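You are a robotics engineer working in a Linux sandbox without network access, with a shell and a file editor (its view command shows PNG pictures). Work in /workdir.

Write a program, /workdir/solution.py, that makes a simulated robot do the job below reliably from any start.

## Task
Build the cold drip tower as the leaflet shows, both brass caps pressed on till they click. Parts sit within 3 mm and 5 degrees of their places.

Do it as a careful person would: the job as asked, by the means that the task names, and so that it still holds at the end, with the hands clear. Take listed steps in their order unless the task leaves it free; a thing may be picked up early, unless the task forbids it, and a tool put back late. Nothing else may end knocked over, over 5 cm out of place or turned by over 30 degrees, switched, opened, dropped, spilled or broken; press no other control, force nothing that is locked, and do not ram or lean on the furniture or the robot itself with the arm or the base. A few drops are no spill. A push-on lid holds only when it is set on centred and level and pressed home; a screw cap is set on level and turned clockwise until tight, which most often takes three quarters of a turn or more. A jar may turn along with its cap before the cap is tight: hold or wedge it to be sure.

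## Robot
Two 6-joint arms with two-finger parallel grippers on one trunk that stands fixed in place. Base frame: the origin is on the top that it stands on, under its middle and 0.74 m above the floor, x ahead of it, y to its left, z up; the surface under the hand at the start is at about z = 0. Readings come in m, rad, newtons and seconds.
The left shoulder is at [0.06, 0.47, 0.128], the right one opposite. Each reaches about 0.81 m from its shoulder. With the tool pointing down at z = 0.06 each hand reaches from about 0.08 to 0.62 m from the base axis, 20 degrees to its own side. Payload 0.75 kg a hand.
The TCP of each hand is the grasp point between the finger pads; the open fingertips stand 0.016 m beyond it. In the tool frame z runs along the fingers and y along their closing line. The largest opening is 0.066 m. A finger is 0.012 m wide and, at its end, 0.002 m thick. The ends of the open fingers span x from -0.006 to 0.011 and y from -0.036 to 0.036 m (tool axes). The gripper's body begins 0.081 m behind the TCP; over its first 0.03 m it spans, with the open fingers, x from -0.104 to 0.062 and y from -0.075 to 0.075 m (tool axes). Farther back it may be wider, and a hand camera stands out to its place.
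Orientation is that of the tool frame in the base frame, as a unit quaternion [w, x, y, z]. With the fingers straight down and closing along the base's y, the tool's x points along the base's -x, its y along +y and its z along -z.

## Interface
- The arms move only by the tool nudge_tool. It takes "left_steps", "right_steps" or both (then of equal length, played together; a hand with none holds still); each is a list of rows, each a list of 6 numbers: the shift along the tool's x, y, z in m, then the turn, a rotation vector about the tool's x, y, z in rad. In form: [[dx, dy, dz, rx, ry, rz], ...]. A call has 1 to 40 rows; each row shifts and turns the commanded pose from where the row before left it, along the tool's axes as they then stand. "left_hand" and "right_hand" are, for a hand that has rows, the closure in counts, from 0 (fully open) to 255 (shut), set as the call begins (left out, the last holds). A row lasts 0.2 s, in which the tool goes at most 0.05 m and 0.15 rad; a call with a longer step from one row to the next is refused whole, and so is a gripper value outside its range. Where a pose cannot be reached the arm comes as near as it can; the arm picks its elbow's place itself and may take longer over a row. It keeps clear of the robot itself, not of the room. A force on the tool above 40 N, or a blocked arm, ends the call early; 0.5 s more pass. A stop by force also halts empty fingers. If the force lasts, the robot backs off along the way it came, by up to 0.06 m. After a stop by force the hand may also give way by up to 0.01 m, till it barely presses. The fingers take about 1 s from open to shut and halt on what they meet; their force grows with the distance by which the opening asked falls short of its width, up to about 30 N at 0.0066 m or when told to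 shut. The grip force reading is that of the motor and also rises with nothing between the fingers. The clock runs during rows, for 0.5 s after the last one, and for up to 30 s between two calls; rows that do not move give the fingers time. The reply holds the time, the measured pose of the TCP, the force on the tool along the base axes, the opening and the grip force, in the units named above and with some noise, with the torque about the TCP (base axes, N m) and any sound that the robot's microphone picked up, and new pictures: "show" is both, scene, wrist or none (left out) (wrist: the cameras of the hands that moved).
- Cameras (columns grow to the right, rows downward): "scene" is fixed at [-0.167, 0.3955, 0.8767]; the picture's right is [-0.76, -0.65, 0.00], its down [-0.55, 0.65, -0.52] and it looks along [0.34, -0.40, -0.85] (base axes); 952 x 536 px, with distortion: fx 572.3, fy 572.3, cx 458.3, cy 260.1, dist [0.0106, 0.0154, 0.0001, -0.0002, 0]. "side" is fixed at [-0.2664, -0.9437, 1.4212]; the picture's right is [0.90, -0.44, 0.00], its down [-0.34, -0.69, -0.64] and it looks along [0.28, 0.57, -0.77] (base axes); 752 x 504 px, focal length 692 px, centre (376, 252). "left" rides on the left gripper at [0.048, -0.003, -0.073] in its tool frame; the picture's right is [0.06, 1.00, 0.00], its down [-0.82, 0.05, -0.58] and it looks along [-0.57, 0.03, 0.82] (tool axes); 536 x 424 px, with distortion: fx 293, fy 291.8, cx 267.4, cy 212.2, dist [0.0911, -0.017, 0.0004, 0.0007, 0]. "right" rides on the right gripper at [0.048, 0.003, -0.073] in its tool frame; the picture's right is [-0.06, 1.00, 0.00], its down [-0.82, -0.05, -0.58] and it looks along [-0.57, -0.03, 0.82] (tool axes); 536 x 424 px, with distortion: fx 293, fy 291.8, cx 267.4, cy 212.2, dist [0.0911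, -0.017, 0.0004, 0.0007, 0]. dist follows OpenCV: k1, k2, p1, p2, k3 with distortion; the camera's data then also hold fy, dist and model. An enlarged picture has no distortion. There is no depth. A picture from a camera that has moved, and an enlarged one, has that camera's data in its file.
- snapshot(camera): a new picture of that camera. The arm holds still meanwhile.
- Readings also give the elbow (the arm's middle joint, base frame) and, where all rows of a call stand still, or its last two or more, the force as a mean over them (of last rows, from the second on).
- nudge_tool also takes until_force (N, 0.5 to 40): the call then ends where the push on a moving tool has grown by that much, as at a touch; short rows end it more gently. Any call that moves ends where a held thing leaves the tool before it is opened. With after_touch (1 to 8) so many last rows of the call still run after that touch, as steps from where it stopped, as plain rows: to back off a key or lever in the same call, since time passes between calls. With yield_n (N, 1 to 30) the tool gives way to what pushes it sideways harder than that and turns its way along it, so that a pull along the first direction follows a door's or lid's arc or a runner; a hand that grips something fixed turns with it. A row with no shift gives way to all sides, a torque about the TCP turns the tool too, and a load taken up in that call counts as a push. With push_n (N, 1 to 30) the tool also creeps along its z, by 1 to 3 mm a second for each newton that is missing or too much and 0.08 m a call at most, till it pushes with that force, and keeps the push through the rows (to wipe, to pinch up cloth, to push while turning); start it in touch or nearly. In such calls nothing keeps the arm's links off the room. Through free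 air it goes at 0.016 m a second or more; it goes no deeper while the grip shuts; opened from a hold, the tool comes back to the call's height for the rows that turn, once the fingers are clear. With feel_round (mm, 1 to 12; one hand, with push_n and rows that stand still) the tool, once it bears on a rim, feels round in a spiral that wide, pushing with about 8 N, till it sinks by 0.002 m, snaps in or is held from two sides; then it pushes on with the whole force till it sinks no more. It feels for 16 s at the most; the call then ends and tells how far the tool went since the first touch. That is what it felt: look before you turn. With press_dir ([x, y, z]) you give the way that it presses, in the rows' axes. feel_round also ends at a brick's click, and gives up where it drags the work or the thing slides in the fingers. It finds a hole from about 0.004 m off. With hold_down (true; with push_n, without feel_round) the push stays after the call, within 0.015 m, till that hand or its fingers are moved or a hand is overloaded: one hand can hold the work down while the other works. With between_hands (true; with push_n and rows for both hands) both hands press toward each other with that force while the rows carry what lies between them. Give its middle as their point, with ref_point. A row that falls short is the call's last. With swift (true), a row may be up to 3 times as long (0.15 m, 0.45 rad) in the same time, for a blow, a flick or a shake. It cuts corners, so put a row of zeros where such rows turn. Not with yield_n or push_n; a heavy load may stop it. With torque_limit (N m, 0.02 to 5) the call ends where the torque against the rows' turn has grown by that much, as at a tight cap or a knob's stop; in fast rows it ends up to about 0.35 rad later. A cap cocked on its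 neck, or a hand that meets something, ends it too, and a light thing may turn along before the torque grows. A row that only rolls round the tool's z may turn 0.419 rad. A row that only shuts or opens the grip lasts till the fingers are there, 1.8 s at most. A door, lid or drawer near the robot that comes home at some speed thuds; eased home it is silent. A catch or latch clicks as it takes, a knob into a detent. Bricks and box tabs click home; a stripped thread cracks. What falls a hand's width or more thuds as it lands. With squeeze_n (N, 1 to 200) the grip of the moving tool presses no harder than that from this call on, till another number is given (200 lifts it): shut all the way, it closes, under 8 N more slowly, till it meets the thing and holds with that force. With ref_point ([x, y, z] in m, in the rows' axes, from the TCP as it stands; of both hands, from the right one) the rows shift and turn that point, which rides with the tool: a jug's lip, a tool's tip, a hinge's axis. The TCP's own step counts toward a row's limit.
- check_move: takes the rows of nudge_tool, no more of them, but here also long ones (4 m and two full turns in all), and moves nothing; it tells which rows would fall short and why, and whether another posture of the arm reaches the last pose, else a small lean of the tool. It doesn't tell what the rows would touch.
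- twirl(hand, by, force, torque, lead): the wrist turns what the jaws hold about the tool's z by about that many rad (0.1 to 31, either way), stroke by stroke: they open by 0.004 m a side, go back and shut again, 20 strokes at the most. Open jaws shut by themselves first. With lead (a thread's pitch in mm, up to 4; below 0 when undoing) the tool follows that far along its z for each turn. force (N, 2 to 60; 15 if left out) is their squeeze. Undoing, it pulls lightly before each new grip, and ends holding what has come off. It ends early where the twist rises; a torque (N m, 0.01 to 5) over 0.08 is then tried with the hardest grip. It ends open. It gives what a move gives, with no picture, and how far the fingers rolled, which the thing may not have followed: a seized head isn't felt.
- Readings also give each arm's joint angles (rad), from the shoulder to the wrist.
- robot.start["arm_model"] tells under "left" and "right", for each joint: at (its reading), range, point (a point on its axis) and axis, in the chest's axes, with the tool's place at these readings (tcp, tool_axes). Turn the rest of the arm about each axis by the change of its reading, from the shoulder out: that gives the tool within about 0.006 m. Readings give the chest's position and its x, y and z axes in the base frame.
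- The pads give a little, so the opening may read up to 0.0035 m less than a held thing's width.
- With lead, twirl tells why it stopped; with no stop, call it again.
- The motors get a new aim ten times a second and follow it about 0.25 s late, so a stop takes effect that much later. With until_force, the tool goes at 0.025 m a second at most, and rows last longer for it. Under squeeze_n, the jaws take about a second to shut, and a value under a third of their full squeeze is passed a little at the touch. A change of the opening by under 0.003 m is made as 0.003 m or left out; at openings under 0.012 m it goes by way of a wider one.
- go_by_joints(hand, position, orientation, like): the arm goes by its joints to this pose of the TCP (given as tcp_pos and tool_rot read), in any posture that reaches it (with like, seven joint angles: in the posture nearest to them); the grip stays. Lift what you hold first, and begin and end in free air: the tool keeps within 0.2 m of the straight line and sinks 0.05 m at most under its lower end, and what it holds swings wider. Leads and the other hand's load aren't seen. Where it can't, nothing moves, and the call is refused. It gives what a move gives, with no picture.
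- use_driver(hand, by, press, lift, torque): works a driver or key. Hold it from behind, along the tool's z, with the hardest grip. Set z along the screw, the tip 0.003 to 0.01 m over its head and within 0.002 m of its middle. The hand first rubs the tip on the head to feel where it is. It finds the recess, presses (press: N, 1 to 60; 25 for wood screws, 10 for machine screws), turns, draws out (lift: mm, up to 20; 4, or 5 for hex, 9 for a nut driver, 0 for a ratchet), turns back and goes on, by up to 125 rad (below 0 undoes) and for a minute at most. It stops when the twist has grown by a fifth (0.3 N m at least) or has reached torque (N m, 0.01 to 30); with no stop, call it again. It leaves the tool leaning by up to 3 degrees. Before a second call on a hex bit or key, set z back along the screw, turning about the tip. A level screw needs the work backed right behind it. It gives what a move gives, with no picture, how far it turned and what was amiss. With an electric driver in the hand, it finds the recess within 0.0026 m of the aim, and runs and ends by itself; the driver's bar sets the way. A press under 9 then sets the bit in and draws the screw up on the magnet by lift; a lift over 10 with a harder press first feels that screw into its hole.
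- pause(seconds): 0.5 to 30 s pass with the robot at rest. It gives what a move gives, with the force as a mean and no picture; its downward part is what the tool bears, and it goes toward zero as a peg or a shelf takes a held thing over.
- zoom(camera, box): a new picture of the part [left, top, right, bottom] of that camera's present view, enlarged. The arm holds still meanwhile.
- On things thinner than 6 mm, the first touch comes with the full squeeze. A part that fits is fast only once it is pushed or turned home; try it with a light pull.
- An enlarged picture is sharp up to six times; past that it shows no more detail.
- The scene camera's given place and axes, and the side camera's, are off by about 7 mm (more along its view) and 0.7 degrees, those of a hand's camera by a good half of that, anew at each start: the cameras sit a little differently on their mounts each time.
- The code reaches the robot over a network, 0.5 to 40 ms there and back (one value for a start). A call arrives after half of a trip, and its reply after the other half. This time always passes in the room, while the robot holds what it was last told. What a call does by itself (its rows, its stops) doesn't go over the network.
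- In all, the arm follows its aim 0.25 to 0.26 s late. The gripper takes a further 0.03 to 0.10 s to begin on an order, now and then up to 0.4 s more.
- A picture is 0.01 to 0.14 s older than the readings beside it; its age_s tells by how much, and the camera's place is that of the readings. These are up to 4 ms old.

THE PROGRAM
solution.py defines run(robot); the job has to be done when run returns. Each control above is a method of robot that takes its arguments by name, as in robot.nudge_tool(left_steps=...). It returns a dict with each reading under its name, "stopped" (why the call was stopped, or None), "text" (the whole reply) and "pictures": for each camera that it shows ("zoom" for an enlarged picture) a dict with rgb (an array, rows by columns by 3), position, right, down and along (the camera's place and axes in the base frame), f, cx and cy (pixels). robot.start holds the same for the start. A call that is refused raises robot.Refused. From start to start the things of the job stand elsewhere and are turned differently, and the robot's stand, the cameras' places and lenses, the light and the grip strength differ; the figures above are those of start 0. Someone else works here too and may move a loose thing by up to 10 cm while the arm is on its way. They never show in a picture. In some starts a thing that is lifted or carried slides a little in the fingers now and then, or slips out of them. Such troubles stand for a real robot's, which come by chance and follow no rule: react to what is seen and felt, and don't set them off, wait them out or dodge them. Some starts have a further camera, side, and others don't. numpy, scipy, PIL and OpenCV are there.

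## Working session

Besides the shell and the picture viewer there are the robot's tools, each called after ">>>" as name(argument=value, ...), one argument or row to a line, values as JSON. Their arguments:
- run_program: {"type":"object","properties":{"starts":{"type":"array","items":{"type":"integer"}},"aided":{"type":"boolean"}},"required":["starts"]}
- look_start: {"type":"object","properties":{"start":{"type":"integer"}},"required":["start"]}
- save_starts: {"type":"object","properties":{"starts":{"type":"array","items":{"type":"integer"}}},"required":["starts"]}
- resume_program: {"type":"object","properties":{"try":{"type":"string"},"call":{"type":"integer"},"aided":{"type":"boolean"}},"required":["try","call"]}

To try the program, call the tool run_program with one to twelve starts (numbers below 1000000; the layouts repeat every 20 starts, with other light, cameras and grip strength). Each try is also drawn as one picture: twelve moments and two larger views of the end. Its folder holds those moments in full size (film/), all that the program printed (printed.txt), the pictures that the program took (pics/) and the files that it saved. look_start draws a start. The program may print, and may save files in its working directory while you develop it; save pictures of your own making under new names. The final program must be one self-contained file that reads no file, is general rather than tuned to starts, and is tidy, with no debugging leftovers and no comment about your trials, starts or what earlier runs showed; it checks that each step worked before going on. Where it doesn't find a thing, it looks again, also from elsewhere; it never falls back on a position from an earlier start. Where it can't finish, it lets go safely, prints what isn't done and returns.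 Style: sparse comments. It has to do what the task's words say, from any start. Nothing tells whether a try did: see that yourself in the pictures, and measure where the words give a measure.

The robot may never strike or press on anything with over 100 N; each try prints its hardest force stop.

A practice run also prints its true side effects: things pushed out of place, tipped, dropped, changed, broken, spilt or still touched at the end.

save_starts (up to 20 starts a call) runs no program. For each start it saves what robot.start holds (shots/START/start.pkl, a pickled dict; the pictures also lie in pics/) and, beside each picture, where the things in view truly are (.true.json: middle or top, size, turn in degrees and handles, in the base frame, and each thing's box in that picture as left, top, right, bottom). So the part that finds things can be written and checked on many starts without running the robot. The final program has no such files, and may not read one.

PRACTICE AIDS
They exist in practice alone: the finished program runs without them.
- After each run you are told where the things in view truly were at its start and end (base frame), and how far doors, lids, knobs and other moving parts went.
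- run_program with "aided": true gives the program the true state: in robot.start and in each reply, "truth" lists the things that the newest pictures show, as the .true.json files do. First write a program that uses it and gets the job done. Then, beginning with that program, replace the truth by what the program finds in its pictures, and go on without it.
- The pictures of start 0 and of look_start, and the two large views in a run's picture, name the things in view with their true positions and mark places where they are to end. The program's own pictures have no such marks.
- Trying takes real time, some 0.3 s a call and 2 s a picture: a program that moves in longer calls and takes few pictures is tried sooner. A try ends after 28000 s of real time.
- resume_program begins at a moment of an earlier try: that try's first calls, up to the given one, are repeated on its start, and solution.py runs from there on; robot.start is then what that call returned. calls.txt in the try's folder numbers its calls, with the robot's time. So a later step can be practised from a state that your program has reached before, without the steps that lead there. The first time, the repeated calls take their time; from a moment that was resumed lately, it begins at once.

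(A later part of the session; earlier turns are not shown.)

```bash
cd /workdir; cat dev/m6.py; cat dev/build.py
```

```text
# Keeping track of the parts

PARTS = ['deck', 'deck', 'blue lid', 'white lid', 'black lid', 'dark post', 'dark post', 'glass', 'chamber',
         'plunger', 'needle', 'pale post', 'pale post', 'cap', 'cap', 'carafe']
# What stands on each board to hold the posts and the needle, and where, in mm
HOLDERS = [('left', 'peg', 30, 30), ('left', 'peg', 30, 90), ('right', 'peg', 30, -30), ('right', 'peg', 30, -90),
           ('right', 'ring', 30, 40)]
# Place, heading and tilt of the left tool; the right one mirrors them
SURVEY = [(0.37, 0.13, 0.27, 1.5, -0.2), (0.2, 0.4, 0.2, -0.2, -0.1), (0.17, 0.31, 0.25, -1.3, -0.1),
          (0.26, 0.17, 0.22, -1.4, -0.1), (0.26, 0.16, 0.2, -1.1, 0.4), (0.39, 0.19, 0.26, -1.8, -0.1),
          (0.41, 0.15, 0.25, -2.9, -0.2), (0.3, 0.32, 0.22, -1.9, 0.4), (0.33, 0.3, 0.26, -1.7, -0.1),
          (0.38, 0.47, 0.27, -1.9, -0.1), (0.36, 0.49, 0.21, -1.6, 0.0)]


def survey_posture(hand, x, y, z, heading, tilt):
    side = SIDE[hand]
    return inverse(side, pointing([x, -side * y - 0.02 * (side > 0), z], -side * heading, tilt))


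def upright(T):
    """The pose turned upright about its origin, by the least angle."""
    turn = np.cross(T[:3, 2], UP)
    return pose(T[:3, 3], rot(turn / (norm(turn) + 1e-12) * np.arctan2(norm(turn), T[2, 2])) @ T[:3, :3])


def lean(T):
    return np.degrees(np.arccos(np.clip(T[2, 2], -1, 1)))


def jiggle(thing, shift, turn):
    return spread(shift, [turn, turn, turn * bool(thing.shape.slabs)])


class Scout(Rig):
    # Where a part was last before it went missing
    trace = None

    def survey(self, lower):
        """Calibrates the arms and finds the things; tells whether that went well."""
        World.__init__(self)
        views = []
        for k, station in enumerate(np.subtract(SURVEY, [0, 0, lower, 0, 0])):
            self.follow({h: swing(arm.side, [arm.q, survey_posture(h, *station)]) for h, arm in self.arms.items()})
            for hand in SIDE:
                self.put((hand, k), LOCAL)
            views += self.snap(SIDE, {hand: (hand, k) for hand in SIDE})
        for hand in SIDE:
            self.calibrate(hand, [view for view in views if view.hand == hand])
        found = self.locate(views)
        for key in itertools.product(SIDE, range(len(SURVEY))):
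            self.drop(key)
        return found

    def locate(self, views):
        self.base, boards = Thing('base'), {hand: Thing('board') for hand in SIDE}
        if not self.register(self.base, views):
            return False
        voxels, middle = self.voxels(views), self.where(self.base)[1, 3]
        for hand, board in boards.items():
            rating, T = self.find(board, views, voxels, lambda cells: (middle - cells[..., 1]) * SIDE[hand] > 0.1)
            if rating < LIKELY / 2:
                return False
            T = pose(T[:3, 3] * [1, 1, 0], about(2, np.arctan(T[1, 0] / T[0, 0])))
            self.set(board, T, spread([3, 3, 0], [0, 0, 1]))
        for hand, kind, x, y in HOLDERS:
            self.set(Thing(kind), pose(np.array([x, y, 10]) * MM), spread([1, 1, 0], 0), boards[hand])
        leaflet, middle = Thing('leaflet'), sum(self.where(board)[:3, 3] for board in boards.values()) / 2
        self.set(leaflet, pose(middle + [0.232, 0.005, 0.133], about(1, -np.pi / 3)), spread([8, 10, 8], [0.5, 2, 0.5]))
        self.shake(self.sights(views, [leaflet]), self.P, tries=400)
        self.accept(self.fit(views, [*boards.values(), leaflet, self.base])[0])
        self.gather(views, LIKELY)
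        self.stale = bool(self.missing())
        return len(self.missing()) < 3

    def lose(self, thing):
        T = self.tcp(thing.parent) if thing.parent in SIDE else self.where(thing)
        self.stale, self.trace = True, T[:3, 3] * [1, 1, 0]
        self.forget(thing)

    def missing(self):
        kinds = list(PARTS)
        for thing in self.things:
            if thing.kind in kinds:
                kinds.remove(thing.kind)
        return kinds

    def loose(self, kinds=GRIPS):
        return [thing for thing in self.things if thing.parent is None and thing.kind in kinds]

    def tower(self):
        return [self.base] + [thing for thing in self.things if thing.parent is self.base]

    def gather(self, views, least, seats=()):
        """Finds the missing parts: on the table, on the base and the decks, or on one of the seats."""
        levels = [0] + [self.where(t)[2, 3] + t.shape.slabs[-1][1][2] - 5 * MM for t in self.tower() if t.shape.slabs]
        voxels, base, found = functools.cache(lambda level: self.voxels(views, level)), inv(self.where(self.base)), []

        def on_tower(cells):
            return (abs(apply(base, cells)[..., :2]) < [0.105, 0.055]).all(-1)

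        for thing in map(Thing, self.missing()):
            best = max([(0, None)] + [self.probe(thing, views, T) for kind, T in seats if kind == thing.kind],
                       key=first)
            for level in levels:
                if best[0] < SURE:
                    best = max(best, self.find(thing, views, voxels(level), on_tower if level else None), key=first)
            if best[0] > least:
                self.set(thing, best[1], jiggle(thing, 3, 4))
                self.recheck(thing, views, jiggle(thing, 2, 2))
                found.append(thing)
        self.accept(self.fit(views, self.things)[0])
        for thing in found:
            self.settle(thing)

    def sweep(self, hand):
        """Pictures of the whole table, from places that differ each time."""
        views = []
        for station in SURVEY:
            varied = station + self.rng.normal(0, [0.015, 0.015, 0, 0.1, 0.05], (12, 5))
            varied[:, 2] += np.linspace(0, 0.12, 12)
            q = np.array([survey_posture(hand, *row) for row in varied])
            q = q[np.isfinite(strain(q))]
            for goal in q[self.room(*self.balls(hand, q, OPEN)).min(-1) > 25 * MM][:1]:
                self.travel(hand, goal, OPEN)
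                views += self.look([hand])
        return views

    def peer(self, hand, spots):
        """Pictures of some spots, each given with the side from which to see it."""
        views = []
        self.travel(other(hand), rest_posture(other(hand)))
        for target, turn in spots:
            away = about(2, turn)[:2, 1] * SIDE[hand]
            post = self.lookout(hand, target, self.bulk(other(hand)), lambda bearings: 3 * bearings @ away)
            if post is not None:
                self.travel(hand, post, OPEN)
                views += self.look([hand])
        return views

    def circle(self, hand):
        foot, top = self.where(self.base)[:3, 3], max(self.where(t)[2, 3] + t.shape.height for t in self.tower())
        return self.peer(hand, [(foot + UP * z, turn) for z, turn in ((top - 0.02, -1), (top - 0.02, 1), (top / 2, 0))])

    def retrace(self, hand):
        return self.peer(hand, [] if self.trace is None else [(self.trace, turn) for turn in (-2.4, -0.8, 0.8, 2.4)])

    def rescan(self, hand, seats):
        """Looks again, keeping high, and finds anew what is not where it was."""
        views, self.floor = [], 0.125
        try:
            for way, hand, least in ((self.sweep, hand, SURE), (self.retrace, hand, SURE), (self.circle, hand, SURE),
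                                     (self.circle, other(hand), SURE), (self.sweep, other(hand), LIKELY)):
                views += way(hand)
                self.seen = self.fit(views, self.things)[1]
                if not self.present(self.base):
                    self.relocate(views)
                for thing in self.loose():
                    if not self.present(thing):
                        self.forget(thing)
                self.gather(views, least, seats)
                if not self.missing():
                    break
            self.stale = False
        finally:
            self.floor = 0

    def relocate(self, views):
        before = self.where(self.base)
        T = self.where(self.base) if self.register(self.base, views) else before
        self.set(self.base, max(spins(self.base, T), key=lambda S: S[:3, 0] @ before[:3, 0]),
                 spread([2, 2, 0], [0, 0, 1]))

    def pin_down(self, thing, T, shift, turn):
        """Takes it as measured that the thing has this pose on its parent; the spreads are in the parent's axes."""
        i, A = self.span[thing], adjoint(pose(R=T[:3, :3].T))
        gain = self.P[:, i] @ np.linalg.inv(self.P[np.ix_(i, i)] + A @ spread(shift, turn) @ A.T)
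        self.x = self.x + gain @ (untwist(inv(thing.origin) @ T) - self.x[i])
        self.accept(self.P - gain @ self.P[i])

    def settle(self, thing):
        """A thing that seems to rest on the table or a board does so exactly."""
        T = self.where(thing)
        T = upright(T) if lean(T) < 3 else T
        low = apply(T, thing.shape.skin)[:, 2].min()
        floor = 10 * MM * (low > 5 * MM)
        if abs(low - floor) < 3 * MM:
            self.pin_down(thing, shifted(T, UP * (floor - low)), [99, 99, 0.2], [0.3, 0.3, 99] if lean(T) < 3 else 99)
import sys,glob
o=dict(RESUME=None,LAST=99,KEEP=True,DROP=0,KINDS=None,SHOVE=(),ROWS=(2,32)); o.update({a.split('=')[0]:eval(a.split('=',1)[1]) for a in sys.argv[1:]})
src=''.join(open(f).read() for f in sorted(glob.glob('/workdir/dev/m[0-9].py')))
open('/workdir/dev/live.py','w').write(src+''.join(f'\n{k}={v!r}' for k,v in o.items())+open('/workdir/dev/hooks.py').read())
open('/workdir/solution.py','w').write('''import os,sys
os.environ['OMP_NUM_THREADS']=os.environ['OPENBLAS_NUM_THREADS']='1'
def run(robot):
    import shutil; shutil.copy('/workdir/dev/live.py','live.py'); sys.path.insert(0,os.getcwd())
    import live; live.run(robot)
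''')
```

```bash
cd /workdir; cat dev/m3.py; ls dev; ls runs/041_start147/pics | sed -n '1,6p;860,864p'; grep -n go_by runs/041_start147/calls.txt
```

```text
# Finding the things

CLEARNESS = {'carafe': 0.14, 'pale post': 0.18, 'board': 0.17, 'base': 0.17, 'deck': 0.22, 'dark post': 0.24,
             'chamber': 0.26, 'glass': 0.22, 'needle': 0.29}
SURE, LIKELY = 0.75, 0.45
CELL = 6 * MM
FIELD = np.arange(-0.03, 0.56, CELL), np.arange(-0.6, 0.6, CELL), np.array([6, 16, 28, 42, 58, 76, 96]) * MM


def rests(shape):
    """The ways in which a shape may rest, with its middle over the origin."""
    if shape.slabs:
        turns = list(about(2, np.arange(12) * np.pi / 12))
    else:
        turns = [np.eye(3), about(0, np.pi)]
        if shape.height > shape.radius:
            turns += list(about(2, np.arange(10) * np.pi / 5) @ about(1, np.pi / 2))
    poses = [pose(-R @ shape.middle, R) for R in turns]
    return [shifted(T, UP * (5 * MM - apply(T, shape.skin)[:, 2].min())) for T in poses]


def votes(shape, maps, voxels):
    """For each way to rest, how well the colours fit the shape at each place on the table."""
    total = sum(likeness[pixel] * weight for likeness, (pixel, weight) in zip(maps, voxels))
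    volume = (total / (sum(weight for _, weight in voxels) + 0.3)).reshape([len(axis) for axis in FIELD])
    near = np.arange(-np.ceil(shape.bulk / CELL) - 3, np.ceil(shape.bulk / CELL) + 4) * CELL
    heat = []
    for T in rests(shape):
        d = shape.distance(apply(inv(T), grid(near, near, FIELD[2]))).reshape(len(near), len(near), -1)
        inside, around = d < 3 * MM, (d > 8 * MM) & (d < 20 * MM) & (d < 3 * MM).any((0, 1))
        kernel = (inside / inside.sum() - 0.7 * around / around.sum()).astype(np.float32)
        heat.append(sum(cv2.filter2D(volume[..., k], -1, kernel[..., k], borderType=cv2.BORDER_CONSTANT)
                        for k in np.flatnonzero(inside.any((0, 1)))))
    return np.array(heat)


def facing(stages, spot):
    """The nearest stages that have this spot in view."""
    stages = sorted(stages, key=lambda s: norm(s[1][:3, 3] - spot))
    return [s for s in stages if s[0].whole[s[0].index(s[0].project(apply(inv(s[1]), spot)))]][:9]


class World(Belief):
    def __init__(self):
        super().__init__()
        self.white = {}

    def calibrate(self, hand, views):
        """Takes the table's colour and the camera's place on the hand from its own pictures."""
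        view = views[0]
        rgb = np.sort([v.rgb for v in views], axis=0)[-3]
        still = View(hand, dict(rgb=rgb, f=view.f, cx=view.centre[0], cy=view.centre[1]), view.stance)
        still.whole, still.depth = view.whole, view.depth
        fingers = Thing('fingers', finger_edges(view.stance[hand].opening))
        self.set(fingers, np.eye(4), spread(0.05, 0.05), hand)
        self.shake(self.sights([still], [fingers]), self.P, tries=1500, rounds=6)
        self.accept(self.fit([still], [fingers])[0])
        self.forget(fingers)
        for view in views:
            self.cover(view)
        pixels = np.concatenate([view.rgb[::6, ::6][view.free[::6, ::6]] for view in views]).astype(float)
        pixels = pixels[np.argsort(pixels.sum(1))]
        self.white[hand] = np.median(pixels[len(pixels) // 2:len(pixels) * 9 // 10], axis=0)

    def register(self, base, views):
        """Finds the base and the arms' errors together, first by colour and then by edges."""
        spots = grid(np.arange(-120, 121, 16), np.arange(-72, 73, 16), [20]) * MM
        inside = (abs(spots[:, :2]) < [0.1, 0.05]).all(1) & (norm(spots[:, :2], axis=1) > 0.027)
        weights = np.where(inside, 1 / inside.sum(), -1 / (~inside).sum())
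        maps = {v: cv2.GaussianBlur((v.likeness('base', self.white[v.hand]) - 0.5) * v.free[::2, ::2], (0, 0), 2)
                for v in views}

        def patch(sight, moves, *_):
            return maps[sight.view][sight.view.index(sight.moved(moves, spots), 2)] @ weights

        found = []
        for yaw in (0, np.pi / 2):
            self.x = self.prior.copy()
            self.set(base, pose([0.27, 0, 0], about(2, yaw)), spread([70, 70, 0], [0, 0, 35]))
            rating = self.shake(self.sights(views, [base], 12, 5), self.P, tries=400, rounds=8, rate=patch)
            found.append((rating, self.x.copy(), self.where(base)))
        _, self.x, T = max(found, key=first)
        self.set(base, T, spread([20, 20, 0], [0, 0, 8]))
        self.shake(self.sights(views, [base], 12, 5), self.P / 4, rounds=6, rate=patch)
        self.shake(self.sights(views, [base]), self.P / 16, tries=300, rounds=6)
        P, sights = self.fit(views, [base], ((8, 3.5),) + STAGES)
        if len(sights) < 4 or np.percentile([s.support for s in sights], 25) < 0.45:
            self.x = self.prior.copy()
            return False
        self.accept(P)
        return True

    def voxels(self, views, level=0):
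        """Pixels and weights, for each view, of a grid over this level."""
        points, result = (grid(*FIELD) + UP * level).astype(np.float32), []
        for view in views:
            X = apply(inv(self.frames(view)[0][0]).astype(np.float32), points)
            u = view.project(X)
            weight = (view.free[view.index(u)] & (X[:, 2] > 0.03)) / (1 + ((X * X).sum(1) / 0.1) ** 2)
            result.append((tuple(i.astype(np.int16) for i in view.index(u, 2)), weight))
        return level, result

    def stages(self, thing, views):
        """For each view: the camera, the poses of the other things and the likeness to the thing's colour."""
        return [(view, camera, {t: found[t][0] for t in self.things}, view.likeness(thing.kind, self.white[view.hand]))
                for view in views for (camera, _), found in [self.frames(view)]]

    def match(self, thing, T, stages, cov, rounds=2, **effort):
        """Refines a guess at a thing's pose by its edges, with the rest held; rates it by edges and colour."""
        for k in range(rounds):
            sights = [Sight(view, camera, thing, {**scene, thing: T}) for view, camera, scene, _ in stages]
            sights = sorted((s for s in sights if len(s.X) >= 10), key=lambda s: -len(s.X))[:7]
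            move, rating = search(sights, cov / 6 ** k, self.rng, **effort)
            T = T @ twist(move)
        inner, colours = apply(T, 0.88 * thing.shape.skin + 0.12 * thing.shape.middle), [[0]]
        for view, camera, _, likeness in stages:
            u = view.project(apply(inv(camera), inner))
            colours.append(likeness[view.index(u[view.free[view.index(u)]], 2)])
        rating *= np.concatenate(colours).mean() * (0.8 if T[2, 2] < -0.7 else 1) * (len(sights) > 1)
        return rating / CLEARNESS.get(thing.kind, 0.33), T

    def air(self, thing, T):
        """Distance of the thing from the nearest other one or the table; below zero where it reaches in."""
        gaps = [apply(T, thing.shape.skin)[:, 2].min()]
        for other in self.things:
            if other.parent not in SIDE and other is not thing and not ('post' in thing.kind and other.kind == 'peg'):
                between = inv(self.where(other)) @ T
                gaps += [other.shape.distance(apply(between, thing.shape.skin)).min(),
                         thing.shape.distance(apply(inv(between), other.shape.skin)).min()]
        return min(gaps)

    def find(self, thing, views, voxels, allowed=None):
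        """Looks for a thing all over a level; returns how well it was seen, about 1 for well, and its pose."""
        shape, stages, (level, pixels) = thing.shape, self.stages(thing, views), voxels
        heat = votes(shape, [stage[3] for stage in stages], pixels)
        cells = grid(*FIELD[:2], [level]).reshape(*heat.shape[1:], 3)
        heat *= allowed(cells) if allowed else 1
        for solid, T in FIXTURES + [(t.shape, self.where(t)) for t in self.things if t.kind in (thing.kind, 'leaflet')]:
            heat[:, solid.distance(apply(inv(T), cells + UP * 0.02)) < 15 * MM] = 0
        cov, best = spread([9, 6, 5], [3, 3, 8]) if shape.slabs else spread([6, 6, 5], [12, 12, 0]), (0, None)
        for _ in range(5):
            spot = cells[np.unravel_index(heat.max(0).argmax(), heat.shape[1:])]
            close, nearest = norm(cells - spot, axis=-1) < 0.6 * shape.bulk + CELL, facing(stages, spot)
            ranks = heat[:, close].max(1)
            guesses = [self.match(thing, shifted(T, cells[close][k]), nearest[:6], cov, 1, tries=100)
                       for T, rank, k in zip(rests(shape), ranks, heat[:, close].argmax(1))
                       if rank > max(0.7 * ranks.max(), 0.05)]
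            guesses = [T for _, T in sorted(guesses, key=first, reverse=True)[:2]]
            for T in guesses + [T @ shape.flip for T in guesses[:1]]:
                rating, T = self.match(thing, T, nearest, cov / 2, 3)
                best = max(best, (rating * np.interp(abs(self.air(thing, T)), [3 * MM, 10 * MM], [1, 0]), T), key=first)
            if best[0] > SURE and thing.kind != 'board':
                break
            heat[:, close] = 0
        return best

    def probe(self, thing, views, T):
        """Like find, for a thing that may have fallen onto this seat."""
        stages, cov = facing(self.stages(thing, views), T[:3, 3]), spread([4, 4, 5], [10, 10, 3])
        return max((self.match(thing, shifted(guess, UP * height), stages, cov, 3)
                    for guess in (T, T @ thing.shape.flip) for height in (0, 8 * MM, 20 * MM)), key=first)
_all.py
bak1
bak2
bak3
bak4
bak5
build.py
colours.pkl
data.py
dbg.py
e1.py
e2.py
e3.py
e4.py
e5.py
e5b.py
e6.py
final_033.py
final_039.py
final_041.py
hooks.py
kin.py
lib.py
live.py
m1.py
m2.py
m3.py
m4.py
m5.py
m6.py
m7.py
old_m6.txt
plot.py
t1.py
t10.py
t11.py
t12.py
t13.py
t14.py
t15.py
t16.py
t17.py
t18.py
t19.py
t2.py
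t20.py
t21.py
t22.py
t23.py
t24.py
t25.py
t26.py
t27.py
t28.py
t29.py
t3.py
t30.py
t31.py
t32.py
t33.py
t34.py
t35.py
t36.py
t4.py
t40.py
t41.py
t42.py
t43.py
t44.py
t45.py
t46.py
t47.py
t48.py
t49.py
t5.py
t50.py
t51.py
t52.py
t53.py
t54.py
t55.py
t56.py
t57.py
t58.py
t59.py
t6.py
t60.py
t61.py
t62.py
t63.py
t64.py
t65.py
t66.py
t67.py
t68.py
t69.py
t7.py
t70.py
t71.py
t72.py
t73.py
t74.py
t75.py
t76.py
t77.py
t78.py
t79.py
t8.py
t80.py
t81.py
t9.py
vis0.py
000_left.json
000_left.png
000_right.json
000_right.png
000_scene.json
000_scene.png
994_right.png
997_right.json
997_right.png
999_right.json
999_right.png
1:1 0.8 s go_by_joints
2:2 1.6 s go_by_joints
299:299 453.7 s go_by_joints
```

```bash
cd /workdir; cat dev/hooks.py; sed -n '/^# Pictures/,$p' dev/m2.py
```

```text
# ---- development hooks
import pickle,time,os,traceback
_L=open('log.txt','w'); _N=[0]
def log(*a): print(*a,file=_L,flush=True)
def f1(v,k=1e3): return '['+' '.join(f'{x*k:.1f}' for x in np.ravel(v))+']'
class Spy:
    def __init__(s,r): s.r=r; s.start=r.start; s.n=0; s.Refused=r.Refused
    def __getattr__(s,name):
        def f(**k):
            s.n+=1; r=getattr(s.r,name)(**k)
            snd=[l for l in r.get('text','').split('\n') if any(w in l.lower() for w in ('sound','click','thud','heard','left the','slip','out of reach'))]
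            if snd or r.get('stopped'): log('   !!',s.n,name,r.get('stopped'),snd,*[r.get(h+'_joint angles') for h in SIDE if h+' hand out' in r.get('text','')])
            return r
        return f
def wrap(cls,name,before=None,after=None):
    f=getattr(cls,name)
    def g(self,*a,**k):
        if before: before(self,*a,**k)
        r=f(self,*a,**k)
        if after: after(self,r,*a,**k)
        return r
    setattr(cls,name,g)
def _look(self,views,hands,doubts=()):
    _N[0]+=1; cur=getattr(self,'cur',None); txt=''
    ims=[]
    for v in views:
        im=(255*(cv2.resize(np.ascontiguousarray(v.rgb[:,:,::-1]),None,fx=1.5,fy=1.5,interpolation=cv2.INTER_CUBIC)/255.)**0.7).astype(np.uint8)
        for s in self.seen:
            if s.view is v:
                for p in (s.u+.5)*1.5-.5: cv2.circle(im,(int(p[0]*8),int(p[1]*8)),5,(0,255,0) if s.support>0.25 else (0,0,255),-1,cv2.LINE_AA,3)
        ims.append(im)
    cv2.imwrite(f'l{_N[0]:03d}.jpg',np.hstack(ims),[1,88])
    if KEEP: pickle.dump((self.x,self.P,self.span,self.things,[(v.hand,cv2.imencode('.png',v.rgb)[1],v.f,v.centre,v.stance,v.whole[::1].tobytes() if 0 else None) for v in views]),open(f'l{_N[0]:03d}.pkl','wb'))
    for h,a in self.arms.items():
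        if a.load:
            H=self.where(a.load); txt+=f' inhand {f1(H[:3,3])} ax {f1(H[:3,2],57.3)}'
            if cur is not None: E=self.offset(h,self.seat(cur)); txt+=f' off {f1(E[:3,3])} {f1(E[:2,2],57.3)}' if norm(E[:2,3])<0.03 else ''
    log(f'  look {_N[0]} c{self.robot.n} t{self.reply["clock"]:.0f}',txt,' '.join(f'{s.view.hand[0]}:{s.thing.kind.replace(" ","")[:6]}{s.support:.2f}' for s in self.seen if s.support<0.25 or (cur is not None and s.thing.kind==cur.kind)))
wrap(Rig,'look',after=_look)
def _steer(self,r,hand,seat,h,*a,**k): E=self.offset(hand,seat); log(f'   {"stir" if a else "steer"} {f1(h)} {f1(a) if a else ""} -> {f1(E[:3,3])} {f1(E[:2,2],57.3)} F {f1(self.reply[hand+"_ft_force"],1)}')
wrap(Job,'steer',after=_steer); wrap(Job,'stir',after=_steer)
wrap(Job,'rescan',before=lambda s,*a:log(' RESCAN',s.missing()),after=lambda s,r,*a:log(' rescanned; missing',s.missing(),[(t.kind,f1(s.where(t)[:3,3]),round(lean(s.where(t)))) for t in s.loose()]))
wrap(Job,'survey',after=lambda s,r,l:log('missing',s.missing(),'base',f1(s.where(s.base)[:3,3]),[(t.kind,f1(s.where(t)[:3,3]),round(lean(s.where(t)))) for t in s.loose() if lean(s.where(t))>3]))
def _take(self,hand,thing,G): log(f' take {hand} {thing.kind} at {f1(self.where(thing)[:3,3])} lean {lean(self.where(thing)):.0f} tilt {np.arccos(np.clip(-G[2,2],-1,1)):.2f}')
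wrap(Job,'take',before=_take)
wrap(Job,'free',before=lambda s,t:log(' FREE',t.kind,f1(s.where(t)[:3,3]),f1(s.where(t)[:3,2],1)))
wrap(Job,'approach',before=lambda s,h,t,G,o:o==0 and log('  shove from',h,f1(apply(s.where(t)@G,np.array([.0035,0,.016]))),f1((s.where(t)@G)[:3,2],1)))
wrap(Job,'attach',after=lambda s,r,h,t: log(f'  gripped width {s.arms[h].opening*1e3:.1f} force {s.reply[h+"_finger_force"]} inhand {f1(s.where(t)[:3,3])} ax {f1(s.where(t)[:3,2],57.3)}'))
def _fill(self,slot):
    if getattr(self,'cur',None) is not slot:
        self.cur=slot; r=self.robot; self.robot=None; seen=self.seen; self.seen=[]; rep=self.reply; self.reply={k:v for k,v in rep.items() if k!='pictures'}
        pickle.dump((self,_N[0]),open(f'state{self.slots.index(slot)}.pkl','wb')); self.robot=r; self.seen=seen
        log(f'FILL {self.slots.index(slot)} {slot.kind} call {r.n} cpu {time.process_time():.0f}')
    if self.slots.index(slot)>=LAST: raise StopIteration
wrap(Job,'fill',before=_fill)
def sup(s,t):
    S=[x for x in s.seen if x.thing is t]; return np.average([x.support for x in S],weights=[len(x.X) for x in S]) if S else -1
def _sits(s,r,slot,t):
    E=inv(s.seat(slot))@s.where(t)
    if norm(E[:3,3])<0.04: log(' SITS',r,slot.kind,f1(E[:3,3]),round(lean(E),1),f'{sup(s,t):.2f}')
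wrap(Job,'sits',after=_sits)
wrap(Job,'review',after=lambda s,r:log('REVIEW',r,' '.join(f'{x.kind[:5]}{sup(s,x.thing):.2f}' for x in s.slots if x.thing)))
wrap(Job,'press',after=lambda s,r,h,seat:log('   pressed',s.clicked,f1(s.offset(h,seat)[:3,3])))
wrap(Job,'lookout',after=lambda s,r,*a:r is None and log('  NO LOOKOUT'))
def _finder(name):
    wrap(Job,name,after=lambda s,r,t,*a:hasattr(s,'slots') and log('   ',name,t.kind,f'{r[0]:.2f}',r[1] is not None and (f1(r[1][:3,3]),round(lean(r[1])))))
_finder('find'); _finder('probe')
wrap(Job,'centre',after=lambda s,r,h,slot:log('   centred',f1(s.offset(h,s.where(s.base)@pose(slot.spot))[:3,3])))
wrap(Job,'review',after=lambda s,r:log('FINAL',' '.join(f'{x.kind[:5]}{f1(s.where(x.thing)[:2,3]-apply(s.where(s.base),x.spot)[:2])}' for x in s.slots if x.thing and not x.spot[0])))
def _glide(self,r,hand,T,*a,**k):
    g=gap(self.tcp(hand),T)
    if not self.arms[hand].load and norm(g[:3])>1.5*MM: log('    glide gap',f1(g[:3]),f1(g[3:],57.3),'F',f1(self.reply[hand+'_ft_force'],1),'dq',f1(self.solve(hand,T)-self.arms[hand].q),'q',f1(self.arms[hand].q,1),'cmd-q',f1(self.arms[hand].aim-self.arms[hand].q))
wrap(Rig,'glide',after=_glide)
_send=Rig.send; _D=dict(done=set(),at=None)
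def _plan(self,hand,thing):
    r=_D.setdefault('rng',np.random.default_rng(int(abs(self.where(self.base)[0,3])*1e7))); k=self.slots.index(self.cur)
    _D['at']=int(r.uniform(*ROWS)) if k not in _D['done'] and r.uniform()<DROP and (not KINDS or thing.kind in KINDS) else None; _D['done'].add(k)
wrap(Job,'attach',after=lambda s,r,h,t:_plan(s,h,t))
wrap(Job,'insert',before=lambda s,*a:_D.update(at=None))
def _drop(self,rows,rest=1,**o):
    for h,r in rows.items():
        if _D['at'] is not None and self.arms[h].load:
            if _D['at']<len(r):
                k=_D['at']; _D['at']=None; t=self.arms[h].load
                if k: _send(self,{h:r[:k]},rest=0)
                log('  DROP',t.kind,f1((self.tcp(h)@self.where(t))[:3,3]),'call',self.robot.n)
                _send(self,{h:r[k:k+1]},rest=2,**jaws(h,min(self.arms[h].opening+6*MM,OPEN))); self.relax(h); raise Trouble('dropped')
            _D['at']-=len(r)
    return _send(self,rows,rest,**o)
Rig.send=_drop
_choose=Job.choose; _S=set()
def _ch(self,slot,parts):
    if slot.kind in SHOVE and id(slot) not in _S: _S.add(id(slot)); return None
    return _choose(self,slot,parts)
Job.choose=_ch
_shoves=Job.shoves
def _sh(self,t):
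    O=list(_shoves(self,t))
    if O: c,h,G,k=min(O,key=first); log('  shove',len(O),f'{c:.1f}',h,'middle',f1(apply(self.where(t),t.shape.middle)),'stroke',f1(k))
    return O
Job.shoves=_sh
_init=Trouble.__init__
def _tr(self,msg): _init(self,msg); log('  TROUBLE',msg[:110])
Trouble.__init__=_tr
_run=run
def run(robot):
    cv2.setNumThreads(1)
    if RESUME:
        def init(job,spy):
            old,_N[0]=pickle.load(open(RESUME[0],'rb')); job.__dict__.update(old.__dict__); job.robot=spy; spy.n=RESUME[1]; job.read(robot.start)
            for t in job.things: t.shape=SHAPES[t.kind]
            if len(RESUME)>2:
                for h in SIDE: job.relax(h)
            job.survey=lambda l:True; job.lay_out=lambda:old.slots
        def getstate(job): return {k:v for k,v in job.__dict__.items() if k not in ('survey','lay_out')}
        Job.__init__=init; Job.__getstate__=getstate
    try: _run(Spy(robot))
    except StopIteration: pass
    except Exception: log(traceback.format_exc()); print(traceback.format_exc()[-300:])
# Pictures

OPPONENT = np.array([[0.33, 0.34, 0.33], [1.5, -1.5, 0], [0.5, 0.5, -1]], np.float32)
DIRECTIONS = 8
# Brightness, redness and blueness against the table top: mean and spread
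TINTS = {
    'table': ([0.05, -0.005, -0.02], [0.3, 0.013, 0.04]), 'board': ([-0.21, 0.055, -0.02], [0.3, 0.017, 0.055]),
    'base': ([-0.55, 0.23, 0.03], [0.35, 0.04, 0.08]), 'deck': ([-0.7, 0.24, 0.01], [0.3, 0.035, 0.07]),
    'dark post': ([-1.28, 0.12, -0.03], [0.3, 0.05, 0.11]), 'pale post': ([-0.85, 0.035, -0.19], [0.35, 0.03, 0.11]),
    'white lid': ([0.35, 0.01, 0.16], [0.17, 0.015, 0.03]), 'black lid': ([-0.75, 0.02, 0.33], [0.35, 0.02, 0.06]),
    'blue lid': ([-0.37, -0.12, 0.56], [0.5, 0.08, 0.13]), 'plunger': ([-0.1, 0.03, 0.23], [0.55, 0.02, 0.07]),
    'cap': ([-1.05, -0.13, -0.72], [0.45, 0.1, 0.25]), 'needle': ([-1.0, -0.12, -0.7], [0.55, 0.09, 0.27]),
    'carafe': ([-0.27, -0.02, 0.08], [0.2, 0.035, 0.06]), 'chamber': ([-0.74, 0.09, -0.24], [0.2, 0.03, 0.12]),
    'glass': ([-0.31, -0.09, 0.19], [0.23, 0.045, 0.08]),
}


class View:
    """A hand camera's picture, with the stance of both arms when it was taken."""

    def __init__(self, hand, picture, stance):
        self.hand, self.stance = hand, stance
        self.f, self.centre = picture['f'], np.array([picture['cx'], picture['cy']])
        self.rgb = np.ascontiguousarray(picture['rgb'])
        self.size = np.array(self.rgb.shape[1::-1])
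        whole = np.ones(self.rgb.shape[:2], np.uint8)
        if 'dist' in picture:
            K, square = [np.array([[self.f, 0, picture['cx']], [0, fy, picture['cy']], [0, 0, 1]])
                         for fy in (picture['fy'], self.f)]
            maps = cv2.initUndistortRectifyMap(K, np.array(picture['dist'], float), None, square,
                                               tuple(self.size), cv2.CV_32FC1)
            self.rgb, whole = cv2.remap(self.rgb, *maps, cv2.INTER_CUBIC), cv2.remap(whole, *maps, cv2.INTER_NEAREST)
        self.whole = cv2.erode(whole, np.ones((9, 9), np.uint8), borderType=cv2.BORDER_CONSTANT, borderValue=0) > 0
        self.free, self.depth = self.whole, self.whole * np.uint8(255)
        image = cv2.GaussianBlur(self.rgb.astype(np.float32), (0, 0), 0.8) @ OPPONENT.T
        self.slope = (4 * np.dstack([cv2.Sobel(image, -1, 1, 0), cv2.Sobel(image, -1, 0, 1)])).astype(np.int16)
        self.light = (cv2.GaussianBlur(image[..., 0], (0, 0), 3) / 1.2 + 20).astype(np.uint8)
        self.evidence = self.tint = None

    def project(self, X):
        return X[..., :2] / np.maximum(X[..., 2:], 5 * MM) * self.f + self.centre

    def index(self, u, step=1):
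        i = (u + 0.5).astype(np.int32)
        return i[..., 1].clip(0, self.size[1] - 1) // step, i[..., 0].clip(0, self.size[0] - 1) // step

    def blank(self, solids):
        """Notes how near the robot is in each pixel, given points of its convex pieces in camera axes."""
        depth = np.full(self.whole.shape, 255, np.uint8)
        for corners in sorted((c[c[:, 2] > 8 * MM] for c in solids), key=lambda c: -c[:, 2].sum() / (len(c) + 1e-9)):
            if len(corners) > 2:
                hull = cv2.convexHull(self.project(corners).round().astype(np.int32))
                cv2.fillConvexPoly(depth, hull, min(int(corners[:, 2].mean() / (4 * MM)), 254))
        self.depth = cv2.erode(depth, np.ones((9, 9), np.uint8)) * self.whole
        self.free = self.depth == 255

    def likeness(self, kind, white):
        """How much more each pixel has this kind's colour than that of the wood; half size."""
        if self.tint is None:
            small = cv2.resize(self.rgb, tuple((self.size + 1) // 2), interpolation=cv2.INTER_AREA)
            mix = np.array([[1 / 3, 1 / 3, 1 / 3], [1, -1.4, 0.4], [-0.05, -1.05, 0.95]])
            self.tint = (np.log(small / white + 0.06) @ mix.T).astype(np.float32)
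        density = {}
        for name in {kind, 'table', 'board'}:
            mean, sd = np.float32(TINTS[name])
            density[name] = (1 + ((self.tint - mean) ** 2) @ sd ** -2 / 6) ** -4.5
        return density[kind] / (sum(density.values()) + 0.01)

    def peaks(self, u, n, reach):
        """Offsets and strengths of the three clearest edges across each outline point."""
        s, t = np.arange(-reach - 0.5, reach + 0.6, 0.5), n[:, ::-1] * [1, -1]
        line = u[:, None] + s[:, None] * n[:, None]
        g = sum(cv2.remap(self.slope, (line + k * t[:, None]).astype(np.float32), None, cv2.INTER_LINEAR) / 96
                for k in (-1.5, 0, 1.5))
        across, along = [norm(g[..., :3] * d[:, None, :1] + g[..., 3:] * d[:, None, 1:], axis=-1) for d in (n, t)]
        a, b, c = across[:, :-2], across[:, 1:-1], across[:, 2:]
        peak = (b > a) & (b >= c)
        offset = s[1:-1] + peak * 0.25 * (a - c) / np.minimum(a - 2 * b + c, -1e-6)
        strength = peak * np.maximum(b - 1.5 * along[:, 1:-1], 0) / self.light[self.index(u)][:, None]
        best = np.argsort(-strength, axis=1)[:, :3]
        return np.take_along_axis(offset, best, 1), np.take_along_axis(strength, best, 1)

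    def edge_maps(self):
        """How much an edge of each direction stands out near each pixel: roughly and closely."""
        if self.evidence is None:
            g = self.slope.astype(np.float32)
            xx, xy, yy = [cv2.GaussianBlur((a * b).sum(-1), (0, 0), 0.8) / (32.0 * self.light) ** 2
                          for a, b in ((g[..., :3], g[..., :3]), (g[..., :3], g[..., 3:]), (g[..., 3:], g[..., 3:]))]
            rough, close, half = [], [], tuple((self.size + 1) // 2)
            for angle in np.arange(DIRECTIONS) * 2 * np.pi / DIRECTIONS:
                lean = (xx - yy) / 2 * np.float32(np.cos(angle)) + xy * np.float32(np.sin(angle))
                e = np.maximum(np.sqrt(abs((xx + yy) / 2 + lean)) - np.sqrt(abs((xx + yy) / 2 - lean)), 0)
                e = self.whole * e / (e + 0.03)
                small = cv2.resize(e, half, interpolation=cv2.INTER_AREA)
                wide = cv2.GaussianBlur(cv2.dilate(small, np.ones((3, 3), np.uint8)), (0, 0), 1.2)
                rough.append(wide - cv2.blur(wide, (15, 15)))
                close.append(e - cv2.resize(cv2.blur(small, (9, 9)), tuple(self.size)))
            self.evidence = [(127 * np.array(m)).astype(np.int8) for m in (rough, close)]
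        return self.evidence


class Sight:
    """The outline of a thing as one view should show it."""

    def __init__(self, view, camera, thing, scene, spacing=5):
        self.view, self.thing, self.camera, self.pose = view, thing, camera, scene[thing]
        shape, seen = thing.shape, inv(camera) @ self.pose
        eye, middle = inv(seen)[:3, 3], apply(seen, shape.middle)
        self.range = norm(middle)
        X, D, edge = shape.outline(eye, spacing * max(self.range, 0.06) / view.f)
        Xc = apply(seen, X)
        pixel = view.index(view.project(Xc))
        keep = view.depth[pixel] * (4 * MM) > Xc[:, 2] + 12 * MM
        if thing.parent == view.hand:
            between = abs(apply(thing.origin, X)[:, 1]) < view.stance[view.hand].opening / 2 + MM
            keep |= view.whole[pixel] & between
        keep &= Xc[:, 2] > 0.02
        for other, T in scene.items():
            if keep.any() and not other.shape.clear and other.kind != 'fingers':
                c = apply(inv(camera) @ T, other.shape.middle)
                t = np.clip(c @ middle / self.range ** 2, 0, 1)
                if norm(c - t * middle) < other.shape.bulk + shape.bulk:
                    back = inv(T)
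                    keep[keep] = ~other.shape.hides(apply(back, camera[:3, 3]), apply(back @ self.pose, X[keep]))
        self.X, self.edge, Xc = X[keep], edge[keep], Xc[keep]
        self.u = view.project(Xc)
        t = view.project(Xc + 1e-4 * D[keep] @ seen[:3, :3].T) - self.u
        self.n = t[:, ::-1] * [-1, 1] / (norm(t, axis=1, keepdims=True) + 1e-12)
        g = np.c_[self.n, -(self.n * Xc[:, :2]).sum(1) / Xc[:, 2]] / Xc[:, 2:] * view.f @ seen[:3, :3]
        self.J = np.c_[g, np.cross(self.X, g)]
        self.A, self.support = np.eye(6), 0

    def measure(self, reach):
        self.offsets, strength = self.view.peaks(self.u, self.n, reach)
        self.weights = strength ** 2 / (strength ** 2 + 0.025 ** 2)

    def pull(self, moved, blur):
        """Normal equations for the thing's twist. Each edge may be off as a whole."""
        error = self.offsets - (self.J @ moved)[:, None]
        p = self.weights * np.exp(-0.5 * (error / blur) ** 2)
        self.support = p.max(1).mean()
        p = p / (p.sum(1, keepdims=True) + 0.15) / (0.3 + 0.5 * blur ** 2)
        A = np.c_[self.J, (p * error).sum(1) / (p.sum(1) + 1e-9)]
        weighted, edges = A * p.sum(1)[:, None], self.edge == np.unique(self.edge)[:, None]
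        sums, bias = edges @ weighted, 0.25 ** 2 + (0.15 * MM * self.view.f / self.range) ** 2
        N = A.T @ weighted - sums.T @ (sums / (edges @ p.sum(1) + 1 / bias)[:, None])
        return N[:6, :6], N[:6, 6]

    def rate(self, moves, level, count):
        """Mean edge evidence along the outline, for each of these twists of the thing."""
        k = np.linspace(0, len(self.X) - 1, min(count, len(self.X))).astype(int)
        direction = np.round(np.arctan2(*self.n[k].T[::-1]) * DIRECTIONS / np.pi).astype(int) % DIRECTIONS
        rows, columns = self.view.index(self.moved(moves, self.X[k]), 2 - level)
        return self.view.edge_maps()[level][direction, rows, columns].mean(1) / 127

    def moved(self, moves, X):
        M = inv(self.camera) @ self.pose @ twist(moves)
        return self.view.project(apply(M.astype(np.float32), X.astype(np.float32)))


def search(sights, P, rng, tries=200, rounds=4, rate=Sight.rate):
    """The change of the unknowns, within P, that lays the outlines on the pictures best, and its rating."""
    if not sights:
        return np.zeros(len(P)), 0
    weights = np.sqrt([len(s.X) for s in sights])
    weights, count = weights / weights.sum(), int(np.clip(300 / len(sights), 30, 120))
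    G = np.vstack([np.linalg.qr(s.J, 'r') @ s.A * np.sqrt(w / len(s.X)) for w, s in zip(weights, sights)])
    values, vectors = np.linalg.eigh(G @ P @ G.T)
    pixels = np.sqrt(np.maximum(values[-9:], 1e-3))
    basis = P @ G.T @ vectors[:, -9:] / pixels
    z = rng.normal(size=(2 * tries, len(pixels))) * rng.uniform(0.3, 1.3, (2 * tries, 1))
    z[0] = 0
    for k in range(rounds):
        rating = weights @ [rate(s, z @ (s.A @ basis).T, int(k >= rounds / 2), count) for s in sights]
        order = np.argsort(0.002 * (z ** 2).sum(1) - rating)
        top = z[order[:max(24 >> k, 4)]]
        z = top[np.arange(tries) % len(top)]
        stride = 0.4 * (1 + pixels[-1] * 0.7 ** k) ** rng.uniform(size=(tries, 1))
        z[len(top):] += (rng.normal(size=z.shape) / np.hypot(2, pixels / stride))[len(top):]
    return basis @ top[0], rating[order[0]]


# What is known of the arms and the things, as one Gaussian

class Thing:
    """Its pose is a small twist away from origin, on its parent: a thing, a hand's name or None."""

    def __init__(self, kind, shape=None):
        self.kind, self.shape = kind, shape or SHAPES[kind]
        self.parent, self.origin = None, np.eye(4)


class Stance:
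    def __init__(self, q, opening, key):
        self.q, self.opening, self.key = q, opening, key


def spread(shift, turn):
    return np.diag(np.r_[np.broadcast_to(shift, 3) * MM, np.radians(np.broadcast_to(turn, 3))] ** 2)


LOCAL = spread(0.4, 0.07)
STAGES = (5, 2.2), (3, 1.2), (2, 0.8)


class Belief:
    def __init__(self):
        self.span, self.things = {}, []
        self.x, self.prior, self.P = np.zeros(0), np.zeros(0), np.zeros((0, 0))
        self.rng = np.random.default_rng(0)
        for hand in SIDE:
            sd = np.tile(np.repeat([0.7 * MM, 0.0012], 3), (6, 1))
            sd[0] = np.repeat([4 * MM, 0.007], 3)
            sd[range(6), np.add(AXES, 3)] = [0.01, 0.01, 0.01, 0.04, 0.04, 0.04]
            self.put((hand, 'links'), np.diag(np.r_[sd.ravel(), 0.008, 0.008, 0.008] ** 2))
            self.put((hand, 'mount'), spread([3, 3, 5], 0.3))
            self.put(hand, LOCAL)

    def put(self, key, cov):
        """Adds a group of unknowns, or begins anew with it."""
        if key not in self.span:
            self.span[key] = np.arange(len(cov)) + len(self.x)
            self.x, self.prior, self.P = [np.pad(a, (0, len(cov))) for a in (self.x, self.prior, self.P)]
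        i = self.span[key]
        self.x[i] = self.prior[i] = self.P[i] = self.P[:, i] = 0
        self.P[np.ix_(i, i)] = cov

    def drop(self, key):
        keep = np.ones(len(self.x), bool)
        keep[self.span.pop(key)] = False
        self.x, self.prior, self.P = self.x[keep], self.prior[keep], self.P[np.ix_(keep, keep)]
        self.span = {k: np.cumsum(keep)[i] - 1 for k, i in self.span.items()}

    def loosen(self, key, cov, keep=1.0):
        i = self.span[key]
        self.x[i] *= keep
        self.prior[i] *= keep
        self.P[i] *= keep
        self.P[:, i] *= keep
        self.P[np.ix_(i, i)] += cov

    def set(self, thing, origin, cov, parent=None):
        thing.origin, thing.parent = origin, parent
        self.put(thing, cov)
        if thing not in self.things:
            self.things.append(thing)

    def forget(self, thing):
        self.things.remove(thing)
        self.drop(thing)

    def corrected(self, key, T, W):
        T, W = T @ twist(self.x[self.span[key]]), W.copy()
        W[:, self.span[key]] = adjoint(T)
        return T, W

    def chain(self, hand, q):
        """True frames of the joints and the tool at these readings, and the loads that bend the links."""
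        side, x = SIDE[hand], self.x[self.span[hand, 'links']]
        ideal, errors = links(side, q), twist(x[:36].reshape(6, 6))
        T, frames, loads = np.eye(4), [], []
        for j, axis in enumerate(AXES):
            step = inv(ideal[j - 1]) @ ideal[j] if j else ideal[0]
            frames.append(T @ pose(step[..., :3, 3]) @ errors[j])
            T = frames[j] @ pose(R=step[..., :3, :3])
            if j in (2, 3, 4):
                lever, hinge = ideal[5 if j > 2 else 2][..., :3, 2], ideal[j][..., :3, axis]
                loads.append(lever[..., 0] * hinge[..., 1] - lever[..., 1] * hinge[..., 0])
                T = T @ pose(R=about(axis, x[34 + j] * loads[-1]))
        return frames + [T @ flange(side)], loads

    def tool(self, hand, q):
        return self.chain(hand, q)[0][-1] @ twist(self.x[self.span[hand]])

    def solve(self, hand, T):
        """The readings at which the tool truly has these poses."""
        side, x = SIDE[hand], self.x[self.span[hand, 'links']]
        offsets = x[:36].reshape(6, 6)[range(6), np.add(AXES, 3)] * np.where(np.equal(AXES, 2), side, 1)
        q = inverse(side, T) - offsets
        for _ in range(3):
            q = inverse(side, forward(side, q + offsets) @ inv(self.tool(hand, q)) @ T) - offsets
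        return q

    def posed(self, hand, stance):
        """True pose of the tool, and how it moves with each unknown."""
        (frames, loads), i = self.chain(hand, stance.q), self.span[hand, 'links']
        W = np.zeros((6, len(self.x)))
        W[:, i[:36]] = np.hstack([adjoint(T) for T in frames[:6]])
        W[:, i[36:]] = W[:, i[[6 * j + 3 + AXES[j] for j in (2, 3, 4)]]] * loads
        return self.corrected(stance.key, frames[-1], W)

    def frames(self, view):
        """Poses of the view's camera and of all things at its time, each with its derivatives."""
        found = {hand: self.posed(hand, s) for hand, s in view.stance.items()}
        found[None] = np.eye(4), np.zeros((6, len(self.x)))
        for thing in sorted(self.things, key=lambda t: isinstance(t.parent, Thing)):
            T, W = found[thing.parent]
            found[thing] = self.corrected(thing, T @ thing.origin, W)
        T, W = found[view.hand]
        return self.corrected((view.hand, 'mount'), T @ mount(SIDE[view.hand]), W), found

    def where(self, thing):
        """Pose of a thing in the base frame, or in the tool's if it is held."""
        T = thing.origin @ twist(self.x[self.span[thing]])
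        return self.where(thing.parent) @ T if isinstance(thing.parent, Thing) else T

    def cover(self, view):
        camera, solids = self.frames(view)[0][0], []
        ball = apply(pose(R=about(2, np.arange(8) * np.pi / 4)), np.array([1.0, 0, 0]))
        for hand, stance in view.stance.items():
            frames = [inv(camera) @ T for T in self.chain(hand, stance.q)[0]]
            for sign in (1, -1):
                cuts = apply(frames[-1], finger(stance.opening, sign, np.linspace(0, 0.1, 11)))
                solids += list(np.concatenate([cuts[:-1], cuts[1:]], 1))
            if hand != view.hand:
                solids += [middle + 1.15 * radius * ball for middle, radius in zip(*arm_balls(frames))]
        view.blank(solids)

    def sights(self, views, things, spacing=5, least=12):
        result = []
        for view in views:
            (camera, W), found = self.frames(view)
            scene = {thing: found[thing][0] for thing in self.things}
            for thing in things:
                c = apply(inv(camera) @ scene[thing], thing.shape.middle)
                margin = view.size / 2 + view.f * thing.shape.bulk / max(c[2] - thing.shape.bulk, 0.01)
                if norm(c) < 0.65 and (abs(view.project(c) - view.size / 2) < margin).all():
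                    sight = Sight(view, camera, thing, scene, spacing)
                    sight.A = adjoint(inv(sight.pose)) @ (found[thing][1] - W)
                    result += [sight] * (len(sight.X) >= least)
        return result

    def shake(self, sights, P, **effort):
        move, rating = search(sights, P, self.rng, **effort)
        self.x = self.x + move
        return rating

    def fit(self, views, things, stages=STAGES):
        """Fits everything to the edges in these views; returns the covariance and the sights."""
        P, sights = self.P, []
        for reach, blur in stages:
            sights, start = self.sights(views, things), self.x
            for sight in sights:
                sight.measure(reach)
            for _ in range(3 * bool(sights)):
                pulls = [s.pull(s.A @ (self.x - start), blur) for s in sights]
                trust = np.clip([(s.support - 0.15) / 0.15 for s in sights], 0, 1)
                A = np.vstack([s.A for s in sights])
                H = A.T @ np.vstack([w * N @ s.A for w, s, (N, _) in zip(trust, sights, pulls)])
                g = A.T @ np.concatenate([w * b for w, (_, b) in zip(trust, pulls)])
                P = np.linalg.solve(np.eye(len(g)) + self.P @ H, self.P)
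                self.x = self.prior + P @ (g + H @ (self.x - self.prior))
        return (P + P.T) / 2, sights

    def accept(self, P):
        self.prior, self.P = self.x.copy(), P
```

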